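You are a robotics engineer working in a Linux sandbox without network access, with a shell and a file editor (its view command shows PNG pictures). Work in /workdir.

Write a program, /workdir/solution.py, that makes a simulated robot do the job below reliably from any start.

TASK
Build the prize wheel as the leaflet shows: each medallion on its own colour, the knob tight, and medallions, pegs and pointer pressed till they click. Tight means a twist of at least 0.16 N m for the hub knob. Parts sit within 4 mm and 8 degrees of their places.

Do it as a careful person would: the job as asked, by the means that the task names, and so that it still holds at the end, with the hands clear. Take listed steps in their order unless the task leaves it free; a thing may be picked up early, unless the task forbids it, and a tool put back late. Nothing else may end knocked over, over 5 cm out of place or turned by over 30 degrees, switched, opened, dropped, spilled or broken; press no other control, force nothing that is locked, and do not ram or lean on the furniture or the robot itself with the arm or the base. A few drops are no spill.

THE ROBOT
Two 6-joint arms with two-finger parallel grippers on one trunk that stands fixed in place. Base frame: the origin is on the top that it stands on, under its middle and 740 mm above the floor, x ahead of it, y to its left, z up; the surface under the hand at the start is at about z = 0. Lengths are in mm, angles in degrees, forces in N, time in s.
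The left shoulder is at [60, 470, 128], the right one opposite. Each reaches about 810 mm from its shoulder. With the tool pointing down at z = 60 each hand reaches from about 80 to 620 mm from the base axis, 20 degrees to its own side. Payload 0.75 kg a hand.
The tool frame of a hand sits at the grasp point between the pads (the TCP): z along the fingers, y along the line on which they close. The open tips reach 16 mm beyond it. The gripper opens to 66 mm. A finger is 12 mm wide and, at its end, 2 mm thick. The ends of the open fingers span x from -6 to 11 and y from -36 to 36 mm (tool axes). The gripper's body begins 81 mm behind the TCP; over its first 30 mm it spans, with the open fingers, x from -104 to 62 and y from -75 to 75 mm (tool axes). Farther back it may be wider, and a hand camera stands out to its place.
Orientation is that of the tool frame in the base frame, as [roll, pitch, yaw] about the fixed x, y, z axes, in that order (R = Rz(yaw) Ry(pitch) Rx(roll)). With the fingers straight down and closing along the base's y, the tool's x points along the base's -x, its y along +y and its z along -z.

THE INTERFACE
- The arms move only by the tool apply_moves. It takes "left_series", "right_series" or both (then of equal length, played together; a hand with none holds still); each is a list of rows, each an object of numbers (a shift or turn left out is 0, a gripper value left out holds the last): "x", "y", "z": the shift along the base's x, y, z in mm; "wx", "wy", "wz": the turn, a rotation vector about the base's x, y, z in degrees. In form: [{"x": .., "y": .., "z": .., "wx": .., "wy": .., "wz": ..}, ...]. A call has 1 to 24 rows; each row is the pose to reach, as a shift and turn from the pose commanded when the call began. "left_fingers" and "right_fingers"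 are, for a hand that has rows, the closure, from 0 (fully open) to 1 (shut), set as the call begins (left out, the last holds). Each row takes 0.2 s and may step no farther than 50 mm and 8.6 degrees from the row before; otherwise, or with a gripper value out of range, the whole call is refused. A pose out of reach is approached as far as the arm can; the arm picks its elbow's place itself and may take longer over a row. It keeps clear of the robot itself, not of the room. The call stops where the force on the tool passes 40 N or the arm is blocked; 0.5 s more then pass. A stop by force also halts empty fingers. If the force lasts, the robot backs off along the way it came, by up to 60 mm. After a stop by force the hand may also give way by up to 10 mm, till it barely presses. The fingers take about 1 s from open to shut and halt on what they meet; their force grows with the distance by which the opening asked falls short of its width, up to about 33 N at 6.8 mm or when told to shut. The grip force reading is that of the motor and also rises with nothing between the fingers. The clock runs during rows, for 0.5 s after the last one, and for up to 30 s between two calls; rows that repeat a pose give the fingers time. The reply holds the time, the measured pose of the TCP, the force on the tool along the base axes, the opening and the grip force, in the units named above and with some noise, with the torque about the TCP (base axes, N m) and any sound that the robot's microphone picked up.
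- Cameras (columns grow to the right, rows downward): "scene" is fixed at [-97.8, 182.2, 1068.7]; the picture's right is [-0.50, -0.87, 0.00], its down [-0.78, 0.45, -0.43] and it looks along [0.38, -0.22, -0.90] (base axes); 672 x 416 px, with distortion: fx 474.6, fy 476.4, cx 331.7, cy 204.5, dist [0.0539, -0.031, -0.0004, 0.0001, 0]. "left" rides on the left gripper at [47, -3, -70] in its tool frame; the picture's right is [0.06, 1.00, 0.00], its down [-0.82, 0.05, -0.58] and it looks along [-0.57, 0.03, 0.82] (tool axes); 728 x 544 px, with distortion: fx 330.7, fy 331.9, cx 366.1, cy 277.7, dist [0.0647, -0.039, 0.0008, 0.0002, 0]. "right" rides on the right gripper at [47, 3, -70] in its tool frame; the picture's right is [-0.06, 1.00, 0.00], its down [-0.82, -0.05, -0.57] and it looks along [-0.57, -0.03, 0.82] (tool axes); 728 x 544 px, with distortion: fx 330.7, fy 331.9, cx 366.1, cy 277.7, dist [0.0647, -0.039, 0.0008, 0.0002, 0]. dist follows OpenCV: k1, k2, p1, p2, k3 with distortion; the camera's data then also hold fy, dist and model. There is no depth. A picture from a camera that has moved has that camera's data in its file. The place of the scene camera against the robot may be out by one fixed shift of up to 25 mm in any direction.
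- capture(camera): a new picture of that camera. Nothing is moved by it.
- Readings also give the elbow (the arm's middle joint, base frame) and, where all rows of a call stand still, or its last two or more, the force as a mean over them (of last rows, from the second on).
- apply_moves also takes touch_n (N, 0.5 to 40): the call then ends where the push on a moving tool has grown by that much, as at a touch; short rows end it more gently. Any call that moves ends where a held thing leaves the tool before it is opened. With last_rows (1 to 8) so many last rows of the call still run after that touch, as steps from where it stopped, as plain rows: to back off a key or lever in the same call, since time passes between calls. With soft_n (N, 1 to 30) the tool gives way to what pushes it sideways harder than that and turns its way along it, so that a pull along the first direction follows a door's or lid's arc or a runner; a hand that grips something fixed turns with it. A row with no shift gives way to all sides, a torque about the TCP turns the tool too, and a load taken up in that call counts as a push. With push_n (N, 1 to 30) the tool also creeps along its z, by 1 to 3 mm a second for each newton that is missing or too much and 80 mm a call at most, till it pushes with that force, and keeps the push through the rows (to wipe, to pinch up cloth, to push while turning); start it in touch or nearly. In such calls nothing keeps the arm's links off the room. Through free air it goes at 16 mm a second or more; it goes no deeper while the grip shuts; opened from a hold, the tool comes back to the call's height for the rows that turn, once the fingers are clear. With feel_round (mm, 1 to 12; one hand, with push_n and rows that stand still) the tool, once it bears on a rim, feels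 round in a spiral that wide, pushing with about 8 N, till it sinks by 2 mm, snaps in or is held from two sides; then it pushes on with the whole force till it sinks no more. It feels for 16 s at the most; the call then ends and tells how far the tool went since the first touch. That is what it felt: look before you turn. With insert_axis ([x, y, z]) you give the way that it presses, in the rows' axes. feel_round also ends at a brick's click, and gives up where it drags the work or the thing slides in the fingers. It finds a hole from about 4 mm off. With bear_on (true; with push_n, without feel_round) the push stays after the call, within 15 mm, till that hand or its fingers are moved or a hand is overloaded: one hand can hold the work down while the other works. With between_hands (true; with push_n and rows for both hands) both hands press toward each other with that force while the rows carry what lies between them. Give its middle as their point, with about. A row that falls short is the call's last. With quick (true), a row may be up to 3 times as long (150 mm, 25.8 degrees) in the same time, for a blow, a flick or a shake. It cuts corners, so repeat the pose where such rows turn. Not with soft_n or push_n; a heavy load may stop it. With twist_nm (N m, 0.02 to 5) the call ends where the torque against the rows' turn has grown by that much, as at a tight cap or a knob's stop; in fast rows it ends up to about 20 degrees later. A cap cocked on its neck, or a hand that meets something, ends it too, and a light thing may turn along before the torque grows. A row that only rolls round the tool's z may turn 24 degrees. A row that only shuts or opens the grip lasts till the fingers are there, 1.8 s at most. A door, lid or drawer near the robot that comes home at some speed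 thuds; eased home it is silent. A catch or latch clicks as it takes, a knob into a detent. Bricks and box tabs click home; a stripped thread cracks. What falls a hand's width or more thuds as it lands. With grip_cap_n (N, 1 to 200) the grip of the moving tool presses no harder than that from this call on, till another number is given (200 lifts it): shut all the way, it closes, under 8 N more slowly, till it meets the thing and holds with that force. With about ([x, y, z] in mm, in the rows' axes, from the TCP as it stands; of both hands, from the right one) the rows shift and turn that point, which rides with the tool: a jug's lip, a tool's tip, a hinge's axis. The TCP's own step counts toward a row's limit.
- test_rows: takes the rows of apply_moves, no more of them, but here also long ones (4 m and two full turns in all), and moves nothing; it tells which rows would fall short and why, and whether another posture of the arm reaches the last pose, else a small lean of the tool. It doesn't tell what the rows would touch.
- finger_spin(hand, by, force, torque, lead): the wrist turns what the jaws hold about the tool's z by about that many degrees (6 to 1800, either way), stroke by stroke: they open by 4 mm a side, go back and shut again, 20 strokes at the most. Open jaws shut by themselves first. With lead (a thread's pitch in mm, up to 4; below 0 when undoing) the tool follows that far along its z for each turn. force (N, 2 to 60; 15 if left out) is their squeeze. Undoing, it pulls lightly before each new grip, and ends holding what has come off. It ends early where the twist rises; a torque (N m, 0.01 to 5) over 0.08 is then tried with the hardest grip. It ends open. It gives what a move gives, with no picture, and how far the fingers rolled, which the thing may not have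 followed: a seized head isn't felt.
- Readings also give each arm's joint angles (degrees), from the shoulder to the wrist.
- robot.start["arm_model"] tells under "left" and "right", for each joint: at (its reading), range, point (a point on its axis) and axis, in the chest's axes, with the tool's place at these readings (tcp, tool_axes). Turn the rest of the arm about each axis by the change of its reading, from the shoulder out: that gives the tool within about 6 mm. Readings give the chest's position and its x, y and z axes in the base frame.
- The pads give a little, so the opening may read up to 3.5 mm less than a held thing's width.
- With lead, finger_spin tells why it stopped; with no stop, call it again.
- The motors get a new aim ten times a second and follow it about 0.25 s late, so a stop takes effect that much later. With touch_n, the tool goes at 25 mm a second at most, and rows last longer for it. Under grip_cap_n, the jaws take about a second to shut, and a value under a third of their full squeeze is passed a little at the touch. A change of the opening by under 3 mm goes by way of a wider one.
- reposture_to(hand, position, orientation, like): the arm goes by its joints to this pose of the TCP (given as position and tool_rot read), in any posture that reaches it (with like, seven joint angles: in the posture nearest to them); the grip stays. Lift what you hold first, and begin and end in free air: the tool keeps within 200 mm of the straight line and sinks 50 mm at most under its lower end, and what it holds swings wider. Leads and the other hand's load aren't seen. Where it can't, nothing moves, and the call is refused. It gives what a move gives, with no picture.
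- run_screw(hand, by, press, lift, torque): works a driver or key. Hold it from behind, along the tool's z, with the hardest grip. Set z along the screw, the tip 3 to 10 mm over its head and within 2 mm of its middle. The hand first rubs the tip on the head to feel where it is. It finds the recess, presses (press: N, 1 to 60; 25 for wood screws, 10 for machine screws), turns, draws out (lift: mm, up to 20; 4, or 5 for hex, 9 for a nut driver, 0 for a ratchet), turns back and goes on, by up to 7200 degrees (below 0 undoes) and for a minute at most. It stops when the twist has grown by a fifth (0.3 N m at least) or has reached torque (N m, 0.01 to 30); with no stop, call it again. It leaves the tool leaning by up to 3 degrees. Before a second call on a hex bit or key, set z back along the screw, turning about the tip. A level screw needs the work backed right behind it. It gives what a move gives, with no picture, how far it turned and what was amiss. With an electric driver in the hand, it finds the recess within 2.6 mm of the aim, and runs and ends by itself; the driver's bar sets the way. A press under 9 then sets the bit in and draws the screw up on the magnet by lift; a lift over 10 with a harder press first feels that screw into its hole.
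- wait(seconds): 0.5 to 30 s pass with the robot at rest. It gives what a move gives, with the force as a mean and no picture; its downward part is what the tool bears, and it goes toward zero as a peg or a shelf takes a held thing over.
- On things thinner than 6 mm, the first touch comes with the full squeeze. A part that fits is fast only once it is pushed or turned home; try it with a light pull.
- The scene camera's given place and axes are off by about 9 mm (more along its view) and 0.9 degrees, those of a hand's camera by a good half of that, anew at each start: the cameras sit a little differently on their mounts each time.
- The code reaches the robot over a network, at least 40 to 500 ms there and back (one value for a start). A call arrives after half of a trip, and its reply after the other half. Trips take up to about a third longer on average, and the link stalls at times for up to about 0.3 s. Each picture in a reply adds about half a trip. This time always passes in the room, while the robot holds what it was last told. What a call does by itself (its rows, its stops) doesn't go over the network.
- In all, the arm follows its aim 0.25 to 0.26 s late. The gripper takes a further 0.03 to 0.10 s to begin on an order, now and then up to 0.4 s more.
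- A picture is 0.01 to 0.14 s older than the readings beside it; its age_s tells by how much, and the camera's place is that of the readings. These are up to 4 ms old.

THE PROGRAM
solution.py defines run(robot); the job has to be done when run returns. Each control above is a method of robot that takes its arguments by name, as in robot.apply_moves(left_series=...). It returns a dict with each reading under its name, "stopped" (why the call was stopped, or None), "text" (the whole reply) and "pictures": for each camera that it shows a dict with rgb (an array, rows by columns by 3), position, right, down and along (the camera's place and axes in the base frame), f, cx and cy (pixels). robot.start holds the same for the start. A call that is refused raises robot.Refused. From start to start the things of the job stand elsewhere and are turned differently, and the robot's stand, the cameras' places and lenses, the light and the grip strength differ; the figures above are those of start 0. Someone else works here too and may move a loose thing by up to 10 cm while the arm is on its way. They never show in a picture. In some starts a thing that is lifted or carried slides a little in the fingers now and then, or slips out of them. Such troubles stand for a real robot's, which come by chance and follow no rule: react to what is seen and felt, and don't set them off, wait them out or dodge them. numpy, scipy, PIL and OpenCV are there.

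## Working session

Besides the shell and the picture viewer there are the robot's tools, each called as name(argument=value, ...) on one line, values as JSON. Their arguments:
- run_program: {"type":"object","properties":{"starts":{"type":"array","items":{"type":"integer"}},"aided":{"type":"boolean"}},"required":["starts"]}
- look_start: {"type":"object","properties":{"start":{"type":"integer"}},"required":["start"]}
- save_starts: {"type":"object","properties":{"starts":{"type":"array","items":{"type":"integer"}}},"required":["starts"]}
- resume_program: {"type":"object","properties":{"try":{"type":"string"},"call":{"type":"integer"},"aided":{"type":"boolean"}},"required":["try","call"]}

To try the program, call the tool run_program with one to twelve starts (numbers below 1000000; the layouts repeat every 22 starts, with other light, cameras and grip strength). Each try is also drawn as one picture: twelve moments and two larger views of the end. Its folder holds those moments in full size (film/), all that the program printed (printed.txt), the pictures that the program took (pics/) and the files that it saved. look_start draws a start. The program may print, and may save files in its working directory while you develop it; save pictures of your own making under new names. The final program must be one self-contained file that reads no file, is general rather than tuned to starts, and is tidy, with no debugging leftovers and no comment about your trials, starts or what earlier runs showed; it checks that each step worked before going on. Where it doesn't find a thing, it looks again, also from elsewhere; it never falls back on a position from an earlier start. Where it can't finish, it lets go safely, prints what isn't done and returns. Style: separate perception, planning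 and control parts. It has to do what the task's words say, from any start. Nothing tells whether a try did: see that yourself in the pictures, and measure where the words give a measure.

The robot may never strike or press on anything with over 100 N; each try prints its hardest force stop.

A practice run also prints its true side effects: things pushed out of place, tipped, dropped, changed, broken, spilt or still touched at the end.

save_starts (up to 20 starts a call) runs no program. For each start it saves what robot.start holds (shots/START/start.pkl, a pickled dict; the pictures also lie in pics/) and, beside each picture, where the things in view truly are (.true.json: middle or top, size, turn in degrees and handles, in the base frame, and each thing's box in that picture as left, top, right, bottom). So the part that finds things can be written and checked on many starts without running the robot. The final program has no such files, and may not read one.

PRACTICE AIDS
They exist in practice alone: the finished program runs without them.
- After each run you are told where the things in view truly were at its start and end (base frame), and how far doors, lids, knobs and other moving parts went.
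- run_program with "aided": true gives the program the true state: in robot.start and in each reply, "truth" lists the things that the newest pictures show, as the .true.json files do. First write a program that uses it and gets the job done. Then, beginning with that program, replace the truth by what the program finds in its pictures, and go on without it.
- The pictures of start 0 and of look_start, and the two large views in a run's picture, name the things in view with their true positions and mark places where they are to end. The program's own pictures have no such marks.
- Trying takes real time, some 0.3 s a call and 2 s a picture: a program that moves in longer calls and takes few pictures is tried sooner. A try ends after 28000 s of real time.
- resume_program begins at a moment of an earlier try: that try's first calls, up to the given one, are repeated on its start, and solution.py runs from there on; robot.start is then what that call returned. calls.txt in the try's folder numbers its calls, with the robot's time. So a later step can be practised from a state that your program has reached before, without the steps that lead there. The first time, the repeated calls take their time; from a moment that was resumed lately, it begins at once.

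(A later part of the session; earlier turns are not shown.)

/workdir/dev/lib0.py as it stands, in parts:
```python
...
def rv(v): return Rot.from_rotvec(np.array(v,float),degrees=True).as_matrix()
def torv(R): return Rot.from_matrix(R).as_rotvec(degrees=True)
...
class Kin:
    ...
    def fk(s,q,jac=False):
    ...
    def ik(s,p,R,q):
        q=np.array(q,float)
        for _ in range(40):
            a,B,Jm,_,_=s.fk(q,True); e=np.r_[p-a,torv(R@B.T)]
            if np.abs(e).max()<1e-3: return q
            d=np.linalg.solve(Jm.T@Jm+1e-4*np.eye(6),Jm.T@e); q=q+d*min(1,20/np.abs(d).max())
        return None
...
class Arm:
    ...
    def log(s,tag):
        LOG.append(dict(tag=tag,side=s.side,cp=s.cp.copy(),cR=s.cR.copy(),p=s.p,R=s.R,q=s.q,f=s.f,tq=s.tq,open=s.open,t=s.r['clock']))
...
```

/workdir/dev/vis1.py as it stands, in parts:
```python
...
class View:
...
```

```bash
cd /workdir && cat dev/vis1.py && cat dev/vis0.py && cat dev/an6.py && cat dev/mo.py
```

```text
import sys,pickle; sys.path[:0]=['dev','src']
from a_geometry import *
np.set_printoptions(suppress=True,precision=2,linewidth=200)
def tone(rgb):
    logs = np.log(np.asarray(rgb, np.float32) + 10)
    return np.stack([logs[..., 0] - logs[..., 1], logs[..., 2] - logs[..., 1], 0.45 * logs.mean(-1)], -1)
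class View:
    def __init__(self, picture):
        self.focal = np.array([picture['f'], picture.get('fy', picture['f'])])
        self.centre = np.array([picture['cx'], picture['cy']])
        matrix = np.array([[self.focal[0], 0, self.centre[0]], [0, self.focal[1], self.centre[1]], [0, 0, 1]])
        rows, columns = picture['rgb'].shape[:2]
        u, v = cv2.initUndistortRectifyMap(matrix, np.array(picture.get('dist', np.zeros(5))), None, matrix, (columns, rows), cv2.CV_32FC1)
        self.rgb = cv2.remap(picture['rgb'], u, v, cv2.INTER_CUBIC, borderMode=cv2.BORDER_REPLICATE)
        self.clear = ((u > 1) & (v > 1) & (u < columns - 2) & (v < rows - 2)).astype(np.uint8)
        axes = np.array([picture['right'], picture['down'], picture['along']]).T
        self.pose = pose(picture['position'], Rotation.from_matrix(axes).as_matrix())
    def project(self, points):
        local = carry(inverse(self.pose), points)
        return local[..., :2] / np.maximum(local[..., 2:], 1) * self.focal + self.centre
    def rays(self, pixels):
        flat = (np.asarray(pixels, float) - self.centre) / self.focal
        return np.concatenate([flat, np.ones_like(flat[..., :1])], -1) @ self.pose[:3, :3].T
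    @property
    def eye(self): return self.pose[:3,3]
    def ground(self,px,z):
        r=self.rays(px); return self.eye+r*((z-self.eye[2])/r[...,2:])
def sample(image, pixels):
    pixels = np.clip(pixels, -9, 9999).astype(np.float32)
    return cv2.remap(image, pixels[..., 0], pixels[..., 1], cv2.INTER_LINEAR)
def step(profiles, inner, outer):
    """mean after minus mean before each place of each profile; window sizes per profile."""
    total = np.cumsum(profiles, 1)
    places = np.arange(profiles.shape[1])[None]; rows = np.arange(len(profiles))[:, None]
    def mean(a, b):
        a, b = np.clip(a, 0, profiles.shape[1] - 2), np.clip(b, 1, profiles.shape[1] - 1)
        d=np.maximum(b - a,1)
        return (total[rows, b] - total[rows, a]) / (d if profiles.ndim==2 else d[...,None])
    return mean(places, places + np.reshape(outer, (-1, 1))) - mean(places - 1 - np.reshape(inner, (-1, 1)), places - 1)
def evidence(view, P, along, out, width, paint, reach):
    uv = view.project(P); t = unit(view.project(P + .1 * along) - uv); n = t[:, ::-1] * [1, -1]
    scale = ((view.project(P + .1 * out) - uv) * n).sum(1) * 10
    n *= np.where(scale < 0, -1, 1)[:, None]
    wide = np.clip(np.abs(scale) * width * 2, 3, 16).astype(int)
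    k = np.arange(-2 * reach - 17, 2 * reach + 18) / 2
    G = uv[:, None] + n[:, None] * k[None, :, None]
    pr = sum(sample(view.rgb, G + t[:, None] * d).astype(np.float32) for d in (-1, 0, 1)) / 3
    good = cv2.erode((sample(view.clear * 255, G) > 254).astype(np.uint8), np.ones((1, 9), np.uint8))
    sharp = length(step(pr, 2, 2))
    foreign = np.minimum(length(tone(pr) - tone(paint)[:, None]) / .3, 1)
    g = np.maximum(step(foreign, wide, wide), 0) ** 2 * (sharp / (maximum_filter(sharp, (1, 7)) + 10)) ** 2
    return uv, n, k[17:-17], (g * good)[:, 17:-17]
def anneal(Jm, k, g, x0, prior, spreads):
    x = np.zeros(len(x0))
    for spread in spreads:
        for _ in range(4):
            now = Jm @ x
            like = g * np.exp(-.5 * ((k[None] - now[:, None]) / spread) ** 2)
            mass = like.sum(1); aim = (like @ k) / (mass + 1e-9); w = mass / (mass + .3) / (1+spread) ** 2
            x = np.linalg.solve(Jm.T @ (Jm * w[:, None]) + np.diag(prior), Jm.T @ (w * aim) - prior * x0)
    return x, mass / (mass + .3), aim
def hidden(P,eye,cyl):
    h=np.zeros(len(P),bool); d=eye-P
    for x,y,r,z in cyl:
        tm=np.clip((z-P[:,2])/d[:,2],0,1); e=np.array([x,y])-P[:,:2]
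        t=np.clip((e*d[:,:2]).sum(1)/(d[:,:2]**2).sum(1),0,tm)
        h|=(np.linalg.norm(e-d[:,:2]*t[:,None],axis=1)<r)&(tm>0)
    return h
G={'gap': 0.4, 'rim': 91.0, 'rr': 55.63, 'ri': 14.35, 'ro': 16.38, 'rh': 6.28, 'sr': 82.91, 'si': 3.57, 'so': 6.52, 'sh': 8.17, 'hr': 16.31, 'hh': 23.47}
def wheel(g,eye):
    L=[]; f=8
    def add(p,t,o,v,w): L.append((p,t+0*p,o+0*p,v&np.ones(len(p),bool),np.full(len(p),w)))
    def circ(c,r,n): o=spokes(n); return c+o*r,np.cross(UP,o),o
    for k in range(6):
        d=polar(1,30+60*k); o=polar(1,120+60*k)
        for sg in (1,-1): add(np.linspace(22,72,14)[:,None]*d+[0,0,f]-sg*o*g['gap'],d,sg*o,True,4)
    p,t,o=circ(UP*f,g['rim'],120); add(p,t,o,np.abs(np.arange(120)*3%60-30)>5,6)
    for k in range(6):
        p,t,o=circ(polar(g['rr'],60*k,f+g['rh']),g['ro'],28); add(p,t,-o,((eye-p)*o).sum(1)<0,2)
        p,t,o=circ(polar(g['rr'],60*k,f+g['rh']),g['ri'],28); add(p,t,o,((eye-p)*o).sum(1)>0,2)
        p,t,o=circ(polar(g['sr'],30+60*k,f+g['sh']),g['si'],12); add(p,t,o,True,2.01)
    p,t,o=circ(UP*(f+g['hh']),g['hr'],36); add(p,t,-o,((eye-p)*o).sum(1)<0,4)
    P,Tn,O,V,W=[np.concatenate(x) for x in zip(*L)]
    V&=~hidden(P,eye,[(0,0,18,f+21)]+[(*polar(82,30+60*k)[:2],8.5,f+6) for k in range(6)])
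    return P,Tn,O,V,W
def fitw(v,M,g,reaches):
    for reach in reaches:
        eye=carry(inverse(M),v.eye); P,Tn,O,V,W=wheel(g,eye)
        refs=[]
        for k in range(6):
            Q=np.array([polar(r,60*k+a,8) for r,a in [(28,0),(33,12),(33,-12),(50,0),(55,0),(60,0),(55,6),(55,-6),(72,17),(72,-17),(80,14),(80,-14)]]); uv=v.project(carry(M,Q))[None]
            o=sample(v.clear,uv)[0]>0; refs.append(np.median(sample(v.rgb,uv)[0][o],0) if o.any() else np.zeros(3))
        Q=P-O; Q=eye+(Q-eye)*((8-eye[2])/(Q[:,2:]-eye[2])); ref=np.array(refs)[np.round(np.degrees(np.arctan2(Q[:,1],Q[:,0]))/60).astype(int)%6]
        h=W==2.01; ref[h]=sample(v.rgb,v.project(carry(M,P[h]-O[h]*2))[None])[0]
        R=M[:3,:3].T
        uv,n,k,e=evidence(v,carry(M,P),Tn@R,O@R,W,ref,reach); e*=(V&(~h|(reach<4)))[:,None]
        Jm=np.array([((v.project(carry(M@nudge(d),P))-uv)*n).sum(1)/.01 for d in np.eye(6)*.01]).T
        x,w,aim=anneal(Jm,k,e,np.zeros(6),np.full(6,.01),np.array([.6,.4,.28])*reach)
        M=M@nudge(x)
    return M,(uv+n*aim[:,None],n,w)
def draw(v,Ps,sc=2,im=None,col=(0,255,255),rad=1):
    if im is None: im=cv2.resize(v.rgb[:,:,::-1],None,fx=sc,fy=sc,interpolation=cv2.INTER_CUBIC)
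    for u in v.project(Ps):
        if abs(u).max()<2000: cv2.circle(im,tuple(np.round(((u+.5)*sc-.5)*8).astype(int).tolist()),int(8*rad),col,-1,cv2.LINE_AA,3)
    return im
import sys; sys.path.insert(0,'dev')
from lib0 import *
from scipy.optimize import least_squares
def T(R=np.eye(3),p=(0,0,0)):
    M=np.eye(4); M[:3,:3]=R; M[:3,3]=p; return M
def inv(M): return T(M[:3,:3].T,-M[:3,:3].T@M[:3,3])
def rod(v): return cv2.Rodrigues(np.radians(np.array(v,float)))[0]
def ex(v): return T(rod(v[3:6]),v[:3])
def lg(M): return np.r_[M[:3,3],torv(M[:3,:3])]
def ap(M,P): return P@M[:3,:3].T+M[:3,3]
class View:
    def __init__(s,pic):
        s.K=np.array([[pic['f'],0,pic['cx']],[0,pic['fy'],pic['cy']],[0,0,1]])
        h,w=pic['rgb'].shape[:2]
        mx,my=cv2.initUndistortRectifyMap(s.K,np.array(pic['dist']),None,s.K,(w,h),cv2.CV_32FC1)
        s.rgb=cv2.remap(pic['rgb'],mx,my,cv2.INTER_CUBIC,borderMode=cv2.BORDER_REPLICATE)
        s.ok=(mx>2)&(my>2)&(mx<w-3)&(my<h-3)
        s.g=cv2.GaussianBlur(np.sqrt(s.rgb.astype(np.float32)+8),(0,0),.7)
        u,_,v=np.linalg.svd(np.array([pic['right'],pic['down'],pic['along']]).T)
        s.T=T(u@v,pic['position'])
    def proj(s,P): return P[...,:2]/np.maximum(P[...,2:],1)*[s.K[0,0],s.K[1,1]]+s.K[:2,2]
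    def ray(s,uv):
        uv=np.array(uv,float); return np.concatenate([(uv-s.K[:2,2])/[s.K[0,0],s.K[1,1]],np.ones(uv.shape[:-1]+(1,))],-1)
    def samp(s,im,uv): return cv2.remap(im,uv[...,0].astype(np.float32),uv[...,1].astype(np.float32),cv2.INTER_LINEAR)
    def edges(s,P,Tn,reach,ok=None):
        uv=s.proj(P); t=s.proj(P+.1*Tn)-uv; t/=np.linalg.norm(t,axis=1)[:,None]+1e-9; n=t[:,::-1]*[1,-1]
        k=np.arange(-reach-1,reach+1.01,.5)
        G=uv[:,None]+n[:,None]*k[None,:,None]
        pr=sum(s.samp(s.g,G+t[:,None]*d) for d in (-1,0,1))/3
        good=s.samp((s.ok if ok is None else ok).astype(np.float32),G).min(1)>.99
        g=np.linalg.norm(pr[:,2:]-pr[:,:-2],axis=2); k=k[1:-1]
        pk=(g[:,1:-1]>=g[:,2:])&(g[:,1:-1]>g[:,:-2])
        sc=pk*g[:,1:-1]*np.exp(-(k[1:-1]/reach)**2)
        i=sc.argmax(1)+1; r=np.arange(len(i)); a,b,c=g[r,i-1],g[r,i],g[r,i+1]
        d=k[i]+.25*(a-c)/np.minimum(a-2*b+c,-1e-6)*(sc.max(1)>0)
        w=np.clip((b-.12)/.5,0,1)*good*(sc.max(1)>0)*(P[:,2]>20)
        return uv+n*d[:,None],n,w
def circle(c,r,z,n):
    a=np.arange(n)*2*np.pi/n; o=np.c_[np.cos(a),np.sin(a),0*a]
    return o*r+[c[0],c[1],z],np.c_[-o[:,1],o[:,0],0*a],o
def hidden(P,eye,cyl):
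    h=np.zeros(len(P),bool); d=eye-P
    for x,y,r,z in cyl:
        tm=np.clip((z-P[:,2])/d[:,2],0,1); e=np.array([x,y])-P[:,:2]
        t=np.clip((e*d[:,:2]).sum(1)/(d[:,:2]**2).sum(1),0,tm)
        h|=(np.linalg.norm(e-d[:,:2]*t[:,None],axis=1)<r)&(tm>0)
    return h
def pol(r,a): return r*np.array([np.cos(np.radians(a)),np.sin(np.radians(a))])
G0=dict(face=8,rim=90.5,rr=55,ri=14.2,ro=16.5,rh=5,sr=83,si=3.5,so=7,sh=8,hr=17,hi=6.5,hh=24)
def wheel(g,eye,fine=True):
    P=[];Tn=[];V=[];ID=[]; f=g['face']
    def add(p,t,v,i): P.append(p);Tn.append(t);V.append(v&np.ones(len(p),bool));ID.append(np.full(len(p),i))
    for k in range(6):
        d=np.r_[pol(1,30+60*k),0]; add(np.linspace(22,73,18)[:,None]*d+[0,0,f],np.tile(d,(18,1)),True,0)
    p,t,o=circle((0,0),92,f-.5,120); far=((eye-p)*o).sum(1)<0; add(p,t,far,1)
    p,t,o=circle((0,0),92,.5,120); add(p,t,~far,8)
    if fine:
        for c,ri,ro,h,n,i in [(pol(g['rr'],60*k),g['ri'],g['ro'],g['rh'],24,2) for k in range(6)]+[(pol(g['sr'],30+60*k),g['si'],g['so'],g['sh'],16,4) for k in range(6)]+[((0,0),g['hi'],g['hr'],g['hh'],36,6)]:
            p,t,o=circle(c,ro,f+h,n); add(p,t,((eye-p)*o).sum(1)<0,i)
            p,t,o=circle(c,ri,f+h,n); add(p,t,(((eye-p)*o).sum(1)>0)|(i>2),i+1)
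    P,Tn,V,ID=map(np.concatenate,(P,Tn,V,ID))
    V&=~hidden(P,eye,[(0,0,19,f+22)]+[(*pol(84,30+60*k),8.5,f+6) for k in range(6)])
    return P,Tn,V,ID
def fingermask(v):
    d=(cv2.blur(v.rgb,(3,3)).max(2)<70).astype(np.uint8); d=cv2.morphologyEx(d,cv2.MORPH_OPEN,np.ones((9,9),np.uint8)); d[:170]=0
    n,l=cv2.connectedComponents(d); keep=np.unique(l[-20]); m=np.isin(l,keep[keep>0])
    return cv2.dilate(m.astype(np.uint8),np.ones((7,7),np.uint8))>0
def fit(v,M,model,reaches,ok=None):
    for reach in reaches:
        P,Tn,V,ID=model(inv(M)[:3,3],reach)
        uv,n,w=v.edges(ap(M,P),Tn@M[:3,:3].T,reach,ok); w=w*V
        for _ in range(4):
            f=lambda x:((v.proj(ap(M@ex(x),P))-uv)*n).sum(1)
            r=f(np.zeros(6)); Jm=np.array([(f(np.eye(6)[i]*.01)-r)/.01 for i in range(6)]).T
            ww=w/(1+(r/(.25*reach))**2)**2
            M=M@ex(-np.linalg.solve(Jm.T@(Jm*ww[:,None])+np.eye(6)*.01*reach**2,Jm.T@(ww*r)))
    return M,(uv,n,w,r,V,ID)
def draw(v,Ps,sc=2,im=None,col=(0,255,255)):
    if im is None: im=cv2.resize(v.rgb[:,:,::-1],None,fx=sc,fy=sc,interpolation=cv2.INTER_CUBIC)
    for u in v.proj(Ps):
        if abs(u).max()<2000: cv2.circle(im,tuple(np.round(((u+.5)*sc-.5)*8).astype(int).tolist()),8,col,-1,cv2.LINE_AA,3)
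    return im
def coarse_wheel(v,z):
    xs=np.arange(100,560,2.);ys=np.arange(150,600,2.)
    Gd=np.stack(np.meshgrid(xs,ys,[z]),-1)[:,:,0]
    im=v.samp(v.rgb,v.proj(ap(inv(v.T),Gd))).astype(np.float32); l=np.log(im+8)
    a,b=l[...,0]-l[...,1],l[...,2]-l[...,1]
    F=np.stack([(a>.7)&(b>-.3),(a<-.3)&(b<-.1),(b>.35)&(a<0)],-1).astype(np.float32)
    y,x=np.mgrid[-55:56,-55:56]*2.; r=np.hypot(x,y); an=np.degrees(np.arctan2(y,x)); best=(0,)
    for yaw in range(-120,-40,5):
        t=np.stack([(abs((an-yaw-k+180)%360-180)<30)&(r<90)&(r>17) for k in (0,120,180)],-1).astype(np.float32)*1.5-.5
        s=cv2.matchTemplate(F,t,cv2.TM_CCORR); _,m,_,loc=cv2.minMaxLoc(s)
        if m>best[0]: best=(m,xs[loc[0]+55],ys[loc[1]+55],yaw)
    return T(rod([0,0,best[3]]),[best[1],best[2],z-8])

def tone(c):
    l=np.log(c.astype(np.float32)+10); return np.stack([l[...,0]-l[...,1],l[...,2]-l[...,1],.45*l.mean(-1)],-1)
def paint_edges(v,P,Tn,Out,ref,reach,ok):
    "Out: 3d direction leaving the paint. ref: rgb per sample"
    uv=v.proj(P); t=v.proj(P+.1*Tn)-uv; t/=np.linalg.norm(t,axis=1)[:,None]+1e-9; n=t[:,::-1]*[1,-1]
    n*=np.sign(((v.proj(P+.1*Out)-uv)*n).sum(1)+1e-9)[:,None]
    W=int(max(3,reach*1.6)); N=int(reach*2)
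    k=np.arange(-N-W,N+W+1)*.5
    G=uv[:,None]+n[:,None]*k[None,:,None]
    pr=sum(v.samp(v.rgb,G+t[:,None]*d).astype(np.float32) for d in (-1,0,1))/3
    good=v.samp(ok.astype(np.uint8)*255,G).min(1)>254
    if reach>2.5:
        d=np.minimum(np.linalg.norm(tone(pr)-tone(ref)[:,None],axis=2)/.3,1)
    else:
        d=np.linalg.norm(pr-pr[:,:3].mean(1,keepdims=True),axis=2)/40
    c=np.cumsum(np.c_[np.zeros(len(d)),d],1); j=np.arange(W,W+2*N+1)
    g=((c[:,j+W+1]-c[:,j+1])-(c[:,j]-c[:,j-W]))/W; k=k[j]
    pk=(g[:,1:-1]>=g[:,2:])&(g[:,1:-1]>g[:,:-2])
    sc=pk*np.minimum(g[:,1:-1],1)*np.exp(-.7*(k[1:-1]/reach)**2)
    i=sc.argmax(1)+1; r=np.arange(len(i)); a,b,c=g[r,i-1],g[r,i],g[r,i+1]
    d=k[i]+.25*(a-c)/np.minimum(a-2*b+c,-1e-6)*(sc.max(1)>0)
    w=np.clip((b-.15)/.4,0,1)*good*(sc.max(1)>0)*(P[:,2]>20)
    return uv+n*d[:,None],n,w
G1=dict(gap=.4,rim=91,rr=55,ri=13.9,ro=16.6,rh=5,sr=82,si=3.5,so=6.5,sh=9,hr=16,hh=24)
def wheel(g,eye,fine=True):
    L=[]; f=8
    def add(p,t,o,v,i): L.append((p,t,o+0*p,v&np.ones(len(p),bool),np.full(len(p),i)))
    for k in range(6):
        d=np.r_[pol(1,30+60*k),0]; o=np.r_[pol(1,120+60*k),0]
        for sg in (1,-1): add(np.linspace(22,72,14)[:,None]*d+[0,0,f]-sg*o*g['gap'],np.tile(d,(14,1)),sg*o,True,0)
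    p,t,o=circle((0,0),g['rim'],f,120); add(p,t,o,np.abs(np.arange(120)*3%60-30)>5,1)
    if fine:
        for k in range(6):
            p,t,o=circle(pol(g['rr'],60*k),g['ro'],f+g['rh'],28); add(p,t,-o,((eye-p)*o).sum(1)<0,2)
            p,t,o=circle(pol(g['rr'],60*k),g['ri'],f+g['rh'],28); add(p,t,o,((eye-p)*o).sum(1)>0,3)
            p,t,o=circle(pol(g['sr'],30+60*k),g['so'],f+g['sh'],20); add(p,t,-o,((eye-p)*o).sum(1)<0,4)
            p,t,o=circle(pol(g['sr'],30+60*k),g['si'],f+g['sh'],12); add(p,t,-o,True,5)
        p,t,o=circle((0,0),g['hr'],f+g['hh'],36); add(p,t,-o,((eye-p)*o).sum(1)<0,6)
    P,Tn,O,V,ID=[np.concatenate(x) for x in zip(*L)]
    V&=~hidden(P,eye,[(0,0,18,f+21)]+[(*pol(82,30+60*k),8.5,f+6) for k in range(6)])
    return P,Tn,O,V,ID
def fitw(v,M,g,reaches):
    for reach in reaches:
        P,Tn,O,V,ID=wheel(g,inv(M)[:3,3],reach<2.6)
        refs=[]
        for k in range(6):
            Q=np.array([np.r_[pol(r,60*k+a),8] for r,a in [(28,0),(33,12),(33,-12),(50,0),(55,0),(60,0),(55,6),(55,-6),(72,17),(72,-17),(80,14),(80,-14)]]); uv=v.proj(ap(M,Q))[None]
            o=v.samp(v.ok.astype(np.uint8),uv)[0]>0; refs.append(np.median(v.samp(v.rgb,uv)[0][o],0) if o.any() else np.zeros(3))
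        Q=P-O; ref=np.array(refs)[np.round(np.degrees(np.arctan2(Q[:,1],Q[:,0]))/60).astype(int)%6]
        uv,n,w=paint_edges(v,ap(M,P),Tn@M[:3,:3].T,O@M[:3,:3].T,ref,reach,v.ok); w=w*V
        for _ in range(4):
            f=lambda x:((v.proj(ap(M@ex(x),P))-uv)*n).sum(1)
            r=f(np.zeros(6)); Jm=np.array([(f(np.eye(6)[i]*.01)-r)/.01 for i in range(6)]).T
            ww=w/(1+(r/(.4*reach))**2)**2
            M=M@ex(-np.linalg.solve(Jm.T@(Jm*ww[:,None])+np.eye(6)*.01*reach**2,Jm.T@(ww*r)))
    return M,(uv,n,w,r,V,ID)
import sys; sys.path.insert(0,'dev')
import vis0,lib0,json
from vis1 import *
from scipy.optimize import least_squares
MED=lathe((13.5,6),(13.5,19.5),(12,21))
def hull(v,P): return cv2.convexHull(v.project(P).astype(np.float32))
def cen(h): m=cv2.moments(h); return np.array([m['m10'],m['m01']])/m['m00'],m['m00']
OUT={}
for s in (0,5,14):
    D=pickle.load(open(f'runs/004_start{s}/log.pkl','rb')); K=lib0.Kin(D['start']['arm_model']['right'])
    T={t['name']:np.r_[t['centre'][:2],t['foot_top_z'][0]] for t in D['start']['truth']}
    E=[]
    for i,l in enumerate(D['log']):
        if l['tag']=='pic' and l['side']=='right':
            v=View(l['pic']); t=tone(v.rgb); a,b=t[...,0],t[...,1]; obs=[]
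            for nm,m in (('red',(a>.65)&(b>-.3)),('green',(a<-.2)&(b<-.1)),('blue',(b>.3)&(a<0))):
                n,lab,st,c=cv2.connectedComponentsWithStats(cv2.morphologyEx(m.astype(np.uint8),cv2.MORPH_CLOSE,np.ones((3,3))))
                P=MED+T[nm+' medallion']; c0,A=cen(hull(v,P))
                for j in range(1,n):
                    if length(c[j]-c0)<60 and .6<st[j,4]/A<1.4: obs.append((P,cen(cv2.convexHull(np.argwhere(lab==j)[:,::-1].astype(np.float32)))[0]))
            E.append((v,K.ik(l['p'],l['R'],l['q']),inverse(pose(l['p'],l['R']))@v.pose,obs,i))
    X0=E[0][2]
    def res(x):
        r=[]
        for v,q,_,obs,_ in E:
            v.pose=pose(*K.fk(q+x[6:12]))@X0@nudge(x[:6])
            r+=[cen(hull(v,P))[0]-c for P,c in obs]
        return np.r_[np.concatenate(r),x/[5,5,5,.5,.5,.5,3,3,3,3,3,3]]
    o=least_squares(res,np.full(12,.01),loss='soft_l1',diff_step=None,jac=lambda x:np.array([(res(x+d)-res(x-d))/.1 for d in np.eye(12)*.05]).T); print(s,o.x,len(o.fun),np.median(abs(o.fun))); res(o.x)
    OUT[s]=[(e[4],e[0].pose) for e in E]
    if s==5:
        ims=[]
        for z,c in ((12,[310,-215]),(22,T['wheel base'])):
            Gd=np.stack(np.meshgrid(c[0]-np.arange(-150,150,1/3),c[1]-np.arange(-160,160,1/3),[z],indexing='ij'),-1)[:,:,0]
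            A=[]
            for v,*_ in E:
                ok=v.clear&~vis0.fingermask(v); uv=v.project(Gd); im=sample(v.rgb,uv).astype(np.float16); im[sample(ok,uv)==0]=np.nan; A.append(im)
            im=np.nan_to_num(np.nanmean(np.array(A),0,dtype=np.float32)).astype(np.uint8)[:,:,::-1].copy()
            for x in range(-150,151,50):
                for y in range(-150,151,50): cv2.drawMarker(im,(480+x*3,450+y*3),(0,255,0),0,6)
            ims.append(im)
        cv2.imwrite('out/a.png',np.hstack(ims[::-1]))
pickle.dump(OUT,open('out/rposes.pkl','wb'))
import sys,cv2,numpy as np,glob,os
# mo.py out cols scale rot files...
out,cols,sc,rot=sys.argv[1],int(sys.argv[2]),float(sys.argv[3]),int(sys.argv[4])
ims=[]
for f in sys.argv[5:]:
    crop=None
    if ':' in f: f,c=f.split(':'); crop=list(map(int,c.split(',')))
    im=cv2.imread(f)
    if crop: im=im[crop[1]:crop[3],crop[0]:crop[2]]
    if rot: im=im[::-1,::-1]
    im=cv2.resize(im,None,fx=sc,fy=sc,interpolation=cv2.INTER_CUBIC if sc>1 else cv2.INTER_AREA)
    cv2.putText(im,os.path.basename(f)[:-4],(4,14),0,0.45,(0,255,255),1)
    ims.append(im)
h=max(i.shape[0] for i in ims); w=max(i.shape[1] for i in ims)
ims=[cv2.copyMakeBorder(i,0,h-i.shape[0],0,w-i.shape[1],cv2.BORDER_CONSTANT) for i in ims]
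while len(ims)%cols: ims.append(ims[0]*0)
cv2.imwrite(out,np.vstack([np.hstack(ims[i:i+cols]) for i in range(0,len(ims),cols)]))
```

```bash
cd /workdir && ls runs/003_start0/pics | grep png | head -50; ls runs/004_start5/pics | grep png | wc -l; cat dev/an4.py; cat dev/an7.py; cat shots/0/pics/000_scene.true.json | head -80
```

```text
000_left.png
000_right.png
000_scene.png
002_left.png
004_left.png
007_left.png
010_left.png
013_left.png
015_left.png
017_left.png
020_left.png
024_right.png
026_right.png
030_right.png
032_right.png
035_right.png
038_right.png
041_right.png
044_right.png
87
import sys; sys.path.insert(0,'dev')
from vis0 import *
S=pickle.load(open('out/wposes.pkl','rb'))
import json
for s in (0,5,14):
    st=pickle.load(open(f'shots/{s}/start.pkl','rb')); K=Kin(st['arm_model']['left'])
    w=[t for t in json.load(open(f'shots/{s}/pics/000_scene.true.json'))['things'] if t['name']=='prize wheel'][0]
    W=T(rod([0,0,w['yaw']]),w['centre'][:2]+[4])
    E=[e for e in S if e['s']==s and e['l']['tag']=='pic']
    for e in S:
        if e['s']==s: e['qm']=K.ik(e['l']['p'],e['l']['R'],e['l']['q']); e['X']=inv(T(e['l']['R'],e['l']['p']))@e['T']
    X0=E[0]['X']
    def err(x,e):
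        p,R=K.fk(e['qm']+x[6:12]); return lg(inv(T(R,p))@W@ex(x[12:18])@inv(e['M'])@inv(X0@ex(x[:6])))
    def res(x): return np.r_[np.concatenate([err(x,e)*[1,1,1,3,3,3] for e in E]),x[:12]/10,x[12:18]/[.3,.3,.3,.01,.01,.3]]
    o=least_squares(res,np.zeros(18),loss='soft_l1'); x=o.x
    print(s,'mount',x[:6],'joints',x[6:12],x[12:]); r=np.array([err(x,e) for e in E]); print(' rms',r.std(0))
    for e in S:
        if e['s']==s and (e['l']['tag']!='pic' or s==5):
            Tt=W@ex(x[12:18])@inv(e['M'])@inv(X0@ex(x[:6]))
            if s==5 and e['l']['tag']=='pic': print(e['l']['tag'],e['qm'].round(0),K.ik(Tt[:3,3],Tt[:3,:3],e['qm'])-e['qm'],err(x,e)[:3])
import sys; sys.path.insert(0,'dev')
from vis1 import *
D=pickle.load(open(f'runs/004_start5/log.pkl','rb')); ims=[]
for l in D['log']:
    if l['tag']=='fing' and l['side']=='right':
        v=View(l['pic']); print(l['open']); im=(255*(v.rgb[:,:,::-1]/255.)**.5).astype(np.uint8)
        im=cv2.resize(im,None,fx=1.3,fy=1.3,interpolation=cv2.INTER_CUBIC); ims.append(im)
cv2.imwrite('out/a.png',np.vstack([np.hstack([ims[4],ims[1]]),np.hstack(ims[2:4])]))
{"time_s": 0.0, "things": [{"name": "wheel base", "centre": [358.0, 40.0, 45.0], "size": [250.0, 210.0, 91.0], "yaw": -90.0, "tilt": 0, "foot_top_z": [0.0, 91.0], "box": [229, 164, 354, 278]}, {"name": "nylon bearing", "centre": [386.0, -299.0, 10.0], "size": [54.0, 54.0, 12.0], "yaw": 112.0, "tilt": 0, "foot_top_z": [4.0, 16.0], "box": [388, 140, 410, 160]}, {"name": "prize wheel", "centre": [373.0, 316.0, 20.0], "size": [184.0, 184.0, 32.0], "yaw": -60.0, "tilt": 0, "foot_top_z": [4.0, 36.0], "box": [143, 231, 225, 309]}, {"name": "long spacer", "centre": [495.0, 57.0, 29.0], "size": [18.0, 18.0, 58.0], "yaw": -103.0, "tilt": 0, "foot_top_z": [0.0, 58.0], "box": [254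, 167, 264, 184]}, {"name": "red medallion", "centre": [165.0, -375.0, 11.0], "size": [27.0, 27.0, 21.0], "yaw": -103.0, "tilt": 0, "foot_top_z": [0.0, 21.0], "box": [467, 195, 481, 208]}, {"name": "yellow medallion", "centre": [366.0, -188.0, 15.0], "size": [27.0, 27.0, 21.0], "yaw": -4.0, "tilt": 0, "foot_top_z": [4.0, 25.0], "box": [362, 167, 373, 180]}, {"name": "green medallion", "centre": [407.0, -472.0, 11.0], "size": [27.0, 27.0, 21.0], "yaw": 142.0, "tilt": 0, "foot_top_z": [0.0, 21.0], "box": [441, 111, 450, 123]}, {"name": "blue medallion", "centre": [275.0, -468.0, 11.0], "size": [27.0, 27.0, 21.0], "yaw": 102.0, "tilt": 0, "foot_top_z": [0.0, 21.0], "box": [470, 146, 482, 159]}, {"name": "white medallion", "centre": [347.0, -471.0, 11.0], "size": [27.0, 27.0, 21.0], "yaw": -126.0, "tilt": 0, "foot_top_z": [0.0, 21.0], "box": [454, 126, 466, 138]}, {"name": "hub knob", "centre": [156.0, -165.0, 9.0], "size": [32.0, 32.0, 18.0], "yaw": -68.0, "tilt": 0, "foot_top_z": [0.0, 18.0], "box": [400, 238, 414, 253]}, {"name": "black medallion", "centre": [190.0, -267.0, 11.0], "size": [27.0, 27.0, 21.0], "yaw": 89.0, "tilt": 0, "foot_top_z": [0.0, 21.0], "box": [427, 207, 439, 220]}, {"name": "brass peg", "centre": [500.0, 141.0, 15.0], "size": [12.0, 12.0, 30.0], "yaw": -75.0, "tilt": 0, "foot_top_z": [0.0, 30.0], "box": [225, 187, 232, 196]}, {"name": "brass peg", "centre": [189.0, -424.0, 15.0], "size": [12.0, 12.0, 30.0], "yaw": -10.0, "tilt": 0, "foot_top_z": [0.0, 30.0], "box": [481, 180, 488, 188]}, {"name": "brass peg", "centre": [152.0, -117.0, 15.0], "size": [12.0, 12.0, 30.0], "yaw": 141.0, "tilt": 0, "foot_top_z": [0.0, 30.0], "box": [388, 251, 394, 258]}, {"name": "brass peg", "centre": [448.0, -316.0, 19.0], "size": [12.0, 12.0, 30.0], "yaw": 136.0, "tilt":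 0, "foot_top_z": [4.0, 34.0], "box": [389, 124, 394, 132]}, {"name": "brass peg", "centre": [516.0, -355.0, 15.0], "size": [12.0, 12.0, 30.0], "yaw": -59.0, "tilt": 0, "foot_top_z": [0.0, 30.0], "box": [387, 101, 392, 109]}]}
```

View /workdir/start0/pics/000_scene.png

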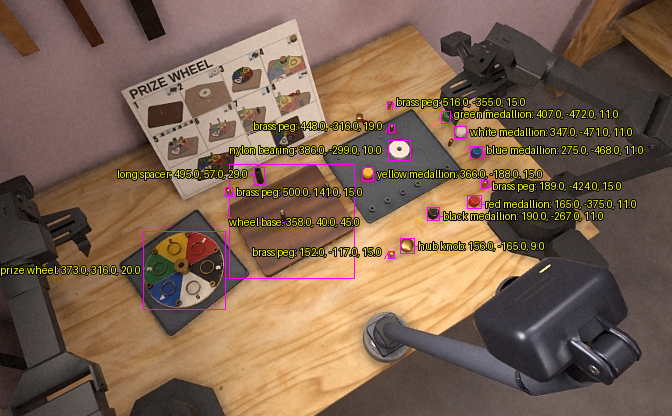

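```bash
cd /workdir && P=runs/003_start0/pics; python3 dev/mo.py out/a.png 3 0.9 1 $P/010_left.png $P/015_left.png $P/020_left.png $P/032_right.png $P/038_right.png $P/044_right.png
```

```text
(no output)
```

View /workdir/out/a.png

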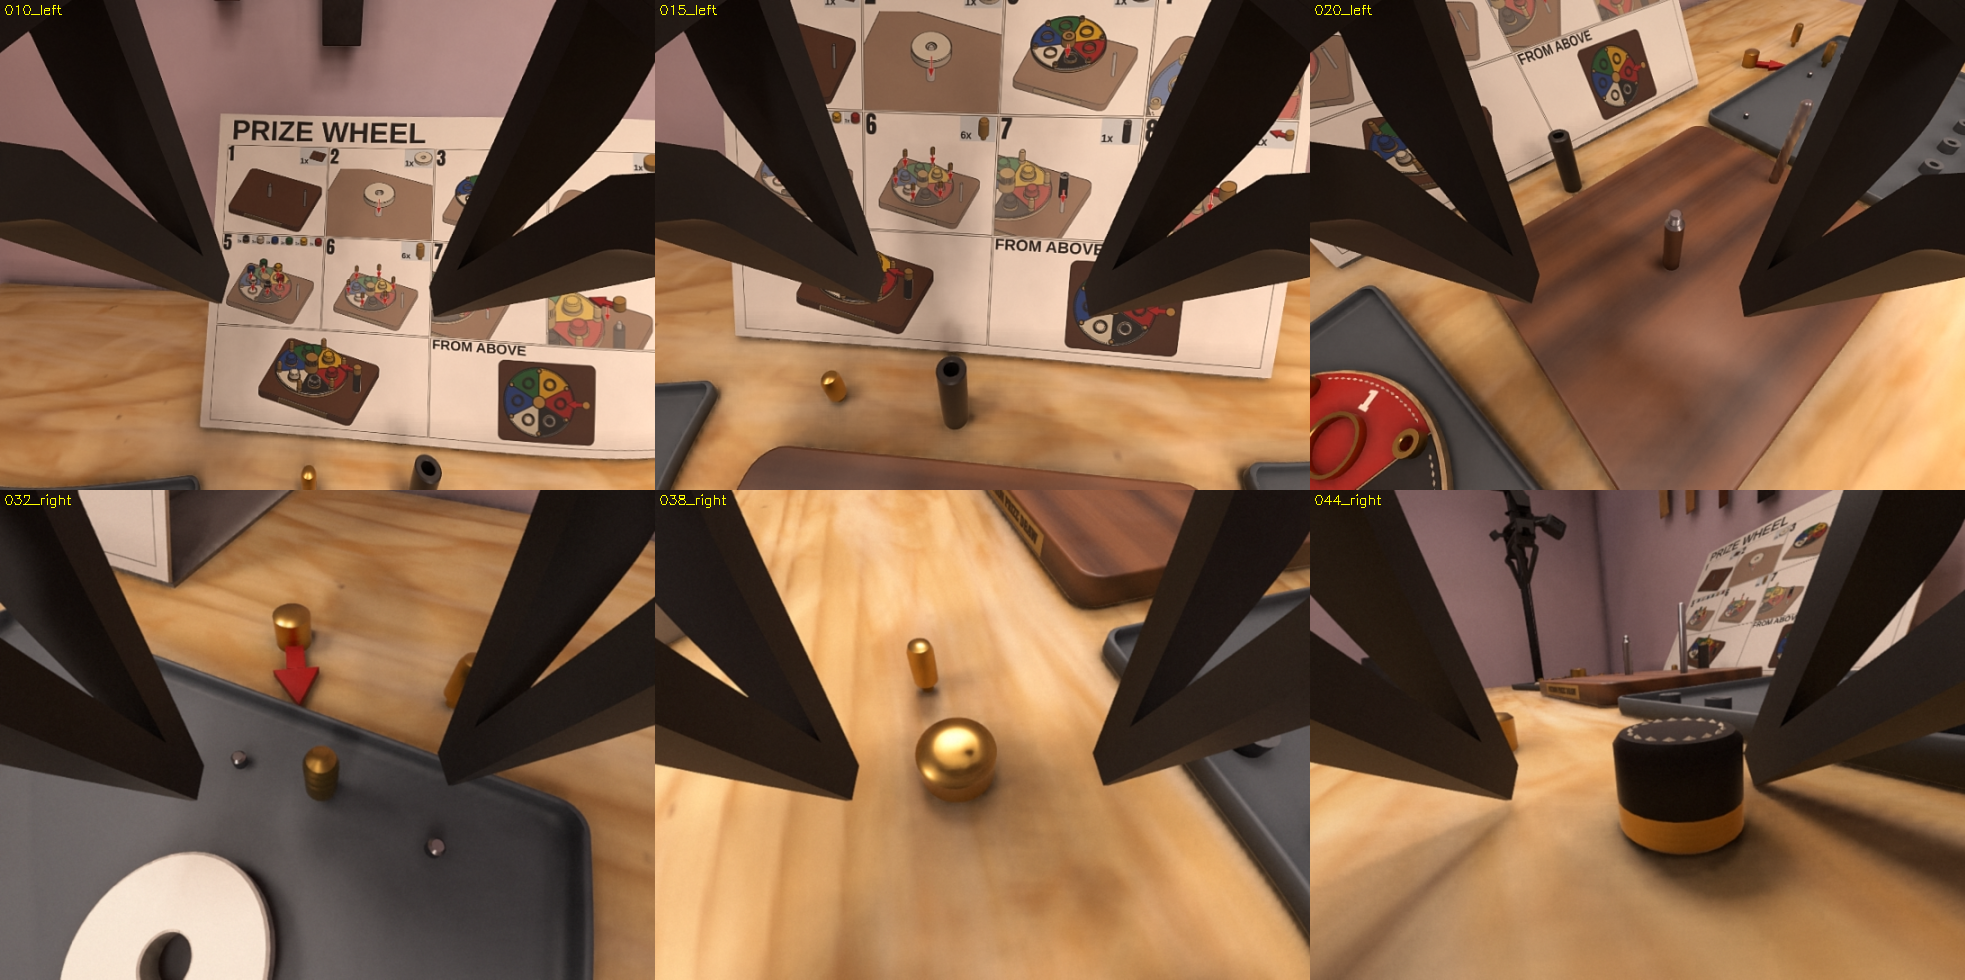

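```bash
cd /workdir && export OMP_NUM_THREADS=1 OPENBLAS_NUM_THREADS=1 && cat > dev/an8.py <<'E'
import sys; sys.path.insert(0,'dev')
from lib0 import *
for s in (0,5,14):
    D=pickle.load(open(f'runs/004_start{s}/log.pkl','rb'))
    if s==0: print(D['start']['arm_model']); print([k for k in D['start']]); print(D['start']['text'][:1500])
    for side in ('left','right'):
        K=Kin(D['start']['arm_model'][side]); L=[l for l in D['log'] if l['side']==side and l['tag'] in('go','sync')]
        X=[];Y=[];S=[]
        for a,b in zip(L,L[1:]):
            qc=K.ik(b['cp'],b['cR'],b['q']); qm=K.ik(b['p'],b['R'],b['q'])
            if qc is None or qm is None or np.allclose(b['cp'],b['p']): continue
            qp=K.ik(b['cp']+.3*(a['cp']-b['cp']),rv(.3*torv(a['cR']@b['cR'].T))@b['cR'],qc)
            if qp is None: continue
            p,R,Jm,P,A=K.fk(qm,True)
            arm=lambda i,x: -np.cross(A[i],x-P[i])[2]
            X.append([[arm(1,P[2]),arm(1,P[4]),arm(1,p)],[0,arm(2,P[4]),arm(2,p)],[0,0,arm(4,p)]]); Y.append(qm-qc); S.append(qc-qp)
        X,Y,S=map(np.array,(X,Y,S)); out=f'{s} {side} n={len(X)}'
        for j in range(6):
            m=abs(S[:,j])>.7
            g={1:X[:,0]@[.3,.5,.2],2:X[:,1]@[0,.75,.25],4:X[:,2,2]}.get(j,0*X[:,0,0])/300
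            A=np.c_[g,np.sign(S[:,j]),np.ones(len(g))][m]; c=np.linalg.lstsq(A,Y[m,j],rcond=None)[0]
            out+=f' | j{j+1} {c} sd {np.std(A@c-Y[m,j]):.2f}'
        print(out); 
        if s==0: print(X[:,0].min(0),X[:,0].max(0), np.abs([K.ik(l['p'],l['R'],l['q'])-l['q'] for l in L]).max(0))
E
python3 dev/an8.py
```

```text
{'left': {'at': [0.27, -3.74, 0.0, 90.85, -0.11, 94.12, 0.25], 'range': [[-175.0, 175.0], [-104.0, 70.0], [0.0, 0.0], [2.0, 178.0], [-175.0, 175.0], [-105.0, 126.0], [-175.0, 175.0]], 'point': [[60.0, 470.0, -48.0], [60.0, 470.0, 0.0], [60.0, 470.0, 0.0], [99.8, 469.8, 303.3], [299.6, 468.9, 313.4], [399.4, 468.4, 318.4], [397.2, 468.6, 213.7]], 'axis': [[0.0, 0.0, -1.0], [0.0047, 1.0, 0.0], [0.0, 0.0, 0.0], [0.0047, 1.0, 0.0], [-0.9987, 0.0047, -0.0504], [0.0046, 1.0, 0.002], [0.0215, -0.0021, 0.9998]], 'slides': [False, False, False, False, False, False, False], 'tcp': [395.2, 468.8, 118.7], 'tool_axes': [[-0.9998, -0.0006, 0.0207], [-0.0006, 1.0, 0.0021], [-0.0207, 0.0021, -0.9998]]}, 'right': {'at': [27.16, -21.29, 0.0, 106.47, 0.04, 95.76, 26.98], 'range': [[-175.0, 175.0], [-104.0, 70.0], [0.0, 0.0], [2.0, 178.0], [-175.0, 175.0], [-105.0, 126.0], [-175.0, 175.0]], 'point': [[60.0, -470.0, -48.0], [60.0, -470.0, 0.0], [60.0, -470.0, 0.0], [12.5, -494.4, 301.2], [189.8, -403.4, 318.0], [278.4, -357.9, 326.4], [276.9, -358.6, 221.7]], 'axis': [[0.0, 0.0, 1.0], [-0.4565, 0.8897, 0.0], [0.0, 0.0, 0.0], [-0.4565, 0.8897, 0.0], [0.8866, 0.4549, 0.084], [-0.4566, 0.8897, 0.0008], [-0.015, -0.0068, -0.9999]], 'slides': [False, False, False, False, False, False, False], 'tcp': [275.5, -359.3, 126.7], 'tool_axes': [[-0.9999, -0.0024, 0.0142], [-0.0025, 1.0, -0.0068], [-0.0142, -0.0068, -0.9999]]}}
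['stopped', 'text', 'clock', 'left_position', 'left_tool_rot', 'left_wrist_force', 'left_torque', 'left_opening', 'left_grip_force', 'left_joint angles', 'left_elbow', 'right_position', 'right_tool_rot', 'right_wrist_force', 'right_torque', 'right_opening', 'right_grip_force', 'right_joint angles', 'right_elbow', 'chest position', 'chest axes', 'truth', 'pictures', 'arm_model']
clock: 0.0
left_position: [395.5, 468.5, 246.6]
left_tool_rot: [179.9, -1.2, 180.0]
left_wrist_force: [0.1, 0.4, 0.4]
left_torque: [0.0, -0.04, -0.04]
left_opening: 65.9
left_grip_force: 0.1
left_joint angles: [0.3, -3.7, 0.0, 90.9, -0.1, 94.1, 0.2]
left_elbow: [100.3, 470.1, 430.9]
right_position: [275.4, -359.3, 254.6]
right_tool_rot: [-179.6, -0.8, -179.9]
right_wrist_force: [0.0, -0.3, -0.1]
right_torque: [0.0, 0.03, -0.03]
right_opening: 65.9
right_grip_force: 0.1
right_joint angles: [27.2, -21.3, 0.0, 106.5, 0.0, 95.8, 27.0]
right_elbow: [11.8, -493.8, 429.0]
chest position: [-0.1, -0.1, 127.9]
chest axes: [[1.0, -0.0004, 0.0], [0.0004, 1.0, 0.0], [0.0, 0.0, 1.0]]
0 left n=35 | j1 [ 0.   -0.18 -0.  ] sd 0.07 | j2 [ 1.15 -0.59 -0.3 ] sd 0.14 | j3 [ 1.58 -0.56 -0.95] sd 0.18 | j4 [ 0.   -0.17  0.06] sd 0.12 | j5 [ 0.19 -0.21 -0.07] sd 0.15 | j6 [ 0.   -0.4  -0.02] sd 0.15
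[-21.78 263.79 298.05] [183.83 483.79 387.13] [0.07 0.11 0.11 0.09 0.12 0.11]
0 right n=34 | j1 [ 0.   -0.21  0.03] sd 0.07 | j2 [ 0.89 -0.66 -0.06] sd 0.15 | j3 [ 0.02 -0.52  0.51] sd 0.19 | j4 [ 0.   -0.19 -0.03] sd 0.14 | j5 [ 0.77 -0.12  0.06] sd 0.17 | j6 [ 0.   -0.36  0.05] sd 0.17
[ -7.84 288.68 321.69] [226.03 525.45 451.55] [0.07 0.09 0.16 0.09 0.11 0.12]
5 left n=35 | j1 [ 0.   -0.25  0.01] sd 0.14 | j2 [ 1.   -0.49 -0.11] sd 0.22 | j3 [ 1.85 -0.52 -1.19] sd 0.17 | j4 [ 0.   -0.18  0.02] sd 0.14 | j5 [ 0.68 -0.15  0.04] sd 0.18 | j6 [ 0.   -0.39  0.02] sd 0.19
5 right n=34 | j1 [ 0.   -0.22  0.  ] sd 0.12 | j2 [ 0.64 -0.6   0.25] sd 0.13 | j3 [ 1.35 -0.49 -0.82] sd 0.21 | j4 [ 0.   -0.21 -0.03] sd 0.14 | j5 [ 0.91 -0.09  0.09] sd 0.16 | j6 [ 0.   -0.39  0.01] sd 0.18
14 left n=35 | j1 [ 0.   -0.26  0.04] sd 0.09 | j2 [ 0.74 -0.53  0.12] sd 0.17 | j3 [ 1.17 -0.51 -0.58] sd 0.15 | j4 [ 0.   -0.19  0.06] sd 0.11 | j5 [ 0.22 -0.16  0.02] sd 0.14 | j6 [ 0.   -0.45  0.07] sd 0.09
14 right n=34 | j1 [ 0.   -0.19 -0.01] sd 0.11 | j2 [ 0.98 -0.62 -0.19] sd 0.10 | j3 [ 0.65 -0.47 -0.04] sd 0.15 | j4 [ 0.   -0.18 -0.07] sd 0.15 | j5 [ 0.33 -0.14  0.01] sd 0.17 | j6 [ 0.   -0.41 -0.02] sd 0.14
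```

```bash
cd /workdir && export OMP_NUM_THREADS=1 OPENBLAS_NUM_THREADS=1 && cat > dev/an7.py <<'E'
import sys; sys.path.insert(0,'dev')
from vis1 import *
D=pickle.load(open(f'runs/004_start5/log.pkl','rb')); ims=[]
for l in D['log']:
    if l['tag']=='fing' and l['side']=='right':
        v=View(l['pic']); print(l['open']); im=(255*(v.rgb[:,:,::-1]/255.)**.45).astype(np.uint8)
        im=cv2.resize(im,None,fx=1.35,fy=1.35,interpolation=cv2.INTER_CUBIC)
        for x in range(0,728,50):
            cv2.putText(im,str(x),(int(x*1.35),215),0,.4,(255,0,0))
            for y in range(200,544,50): cv2.drawMarker(im,(int(x*1.35),int(y*1.35)),(0,255,0),0,5); cv2.putText(im,str(y),(3,int(y*1.35)),0,.4,(0,255,255))
        ims.append(im[200:])
cv2.imwrite('out/a.png',np.vstack([np.hstack([ims[4],ims[1]]),np.hstack(ims[2:4])]))
E
python3 dev/an7.py; python3 dev/an4.py | grep -A1 mount
```

```text
50.0
32.9
17.0
0.0
65.9
0 mount [ 0.38  4.21 -1.3  -0.06  0.72 -1.16] joints [ 2.31 -0.33  0.23 -3.3  -1.52  0.72] [ 2.33  0.48  0.15 -0.    0.   -0.98]
 rms [0.7  1.08 0.57 0.23 0.22 0.16]
5 mount [-17.03   2.49  -0.34  -0.1   12.34 -18.1 ] joints [  0.98   0.19  -0.62  -2.1    0.94 -18.26] [ 0.01  0.09  0.13 -0.    0.   -0.34]
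 rms [0.78 2.62 0.38 0.68 0.23 0.32]
--
14 mount [-5.06 -0.63 -7.38 -0.22  0.95 -1.24] joints [ 3.54  0.24 -0.25 -7.08 -0.46 -0.24] [-0.04  0.05  0.16 -0.   -0.   -1.49]
 rms [0.85 0.84 0.86 0.26 0.32 0.17]
```

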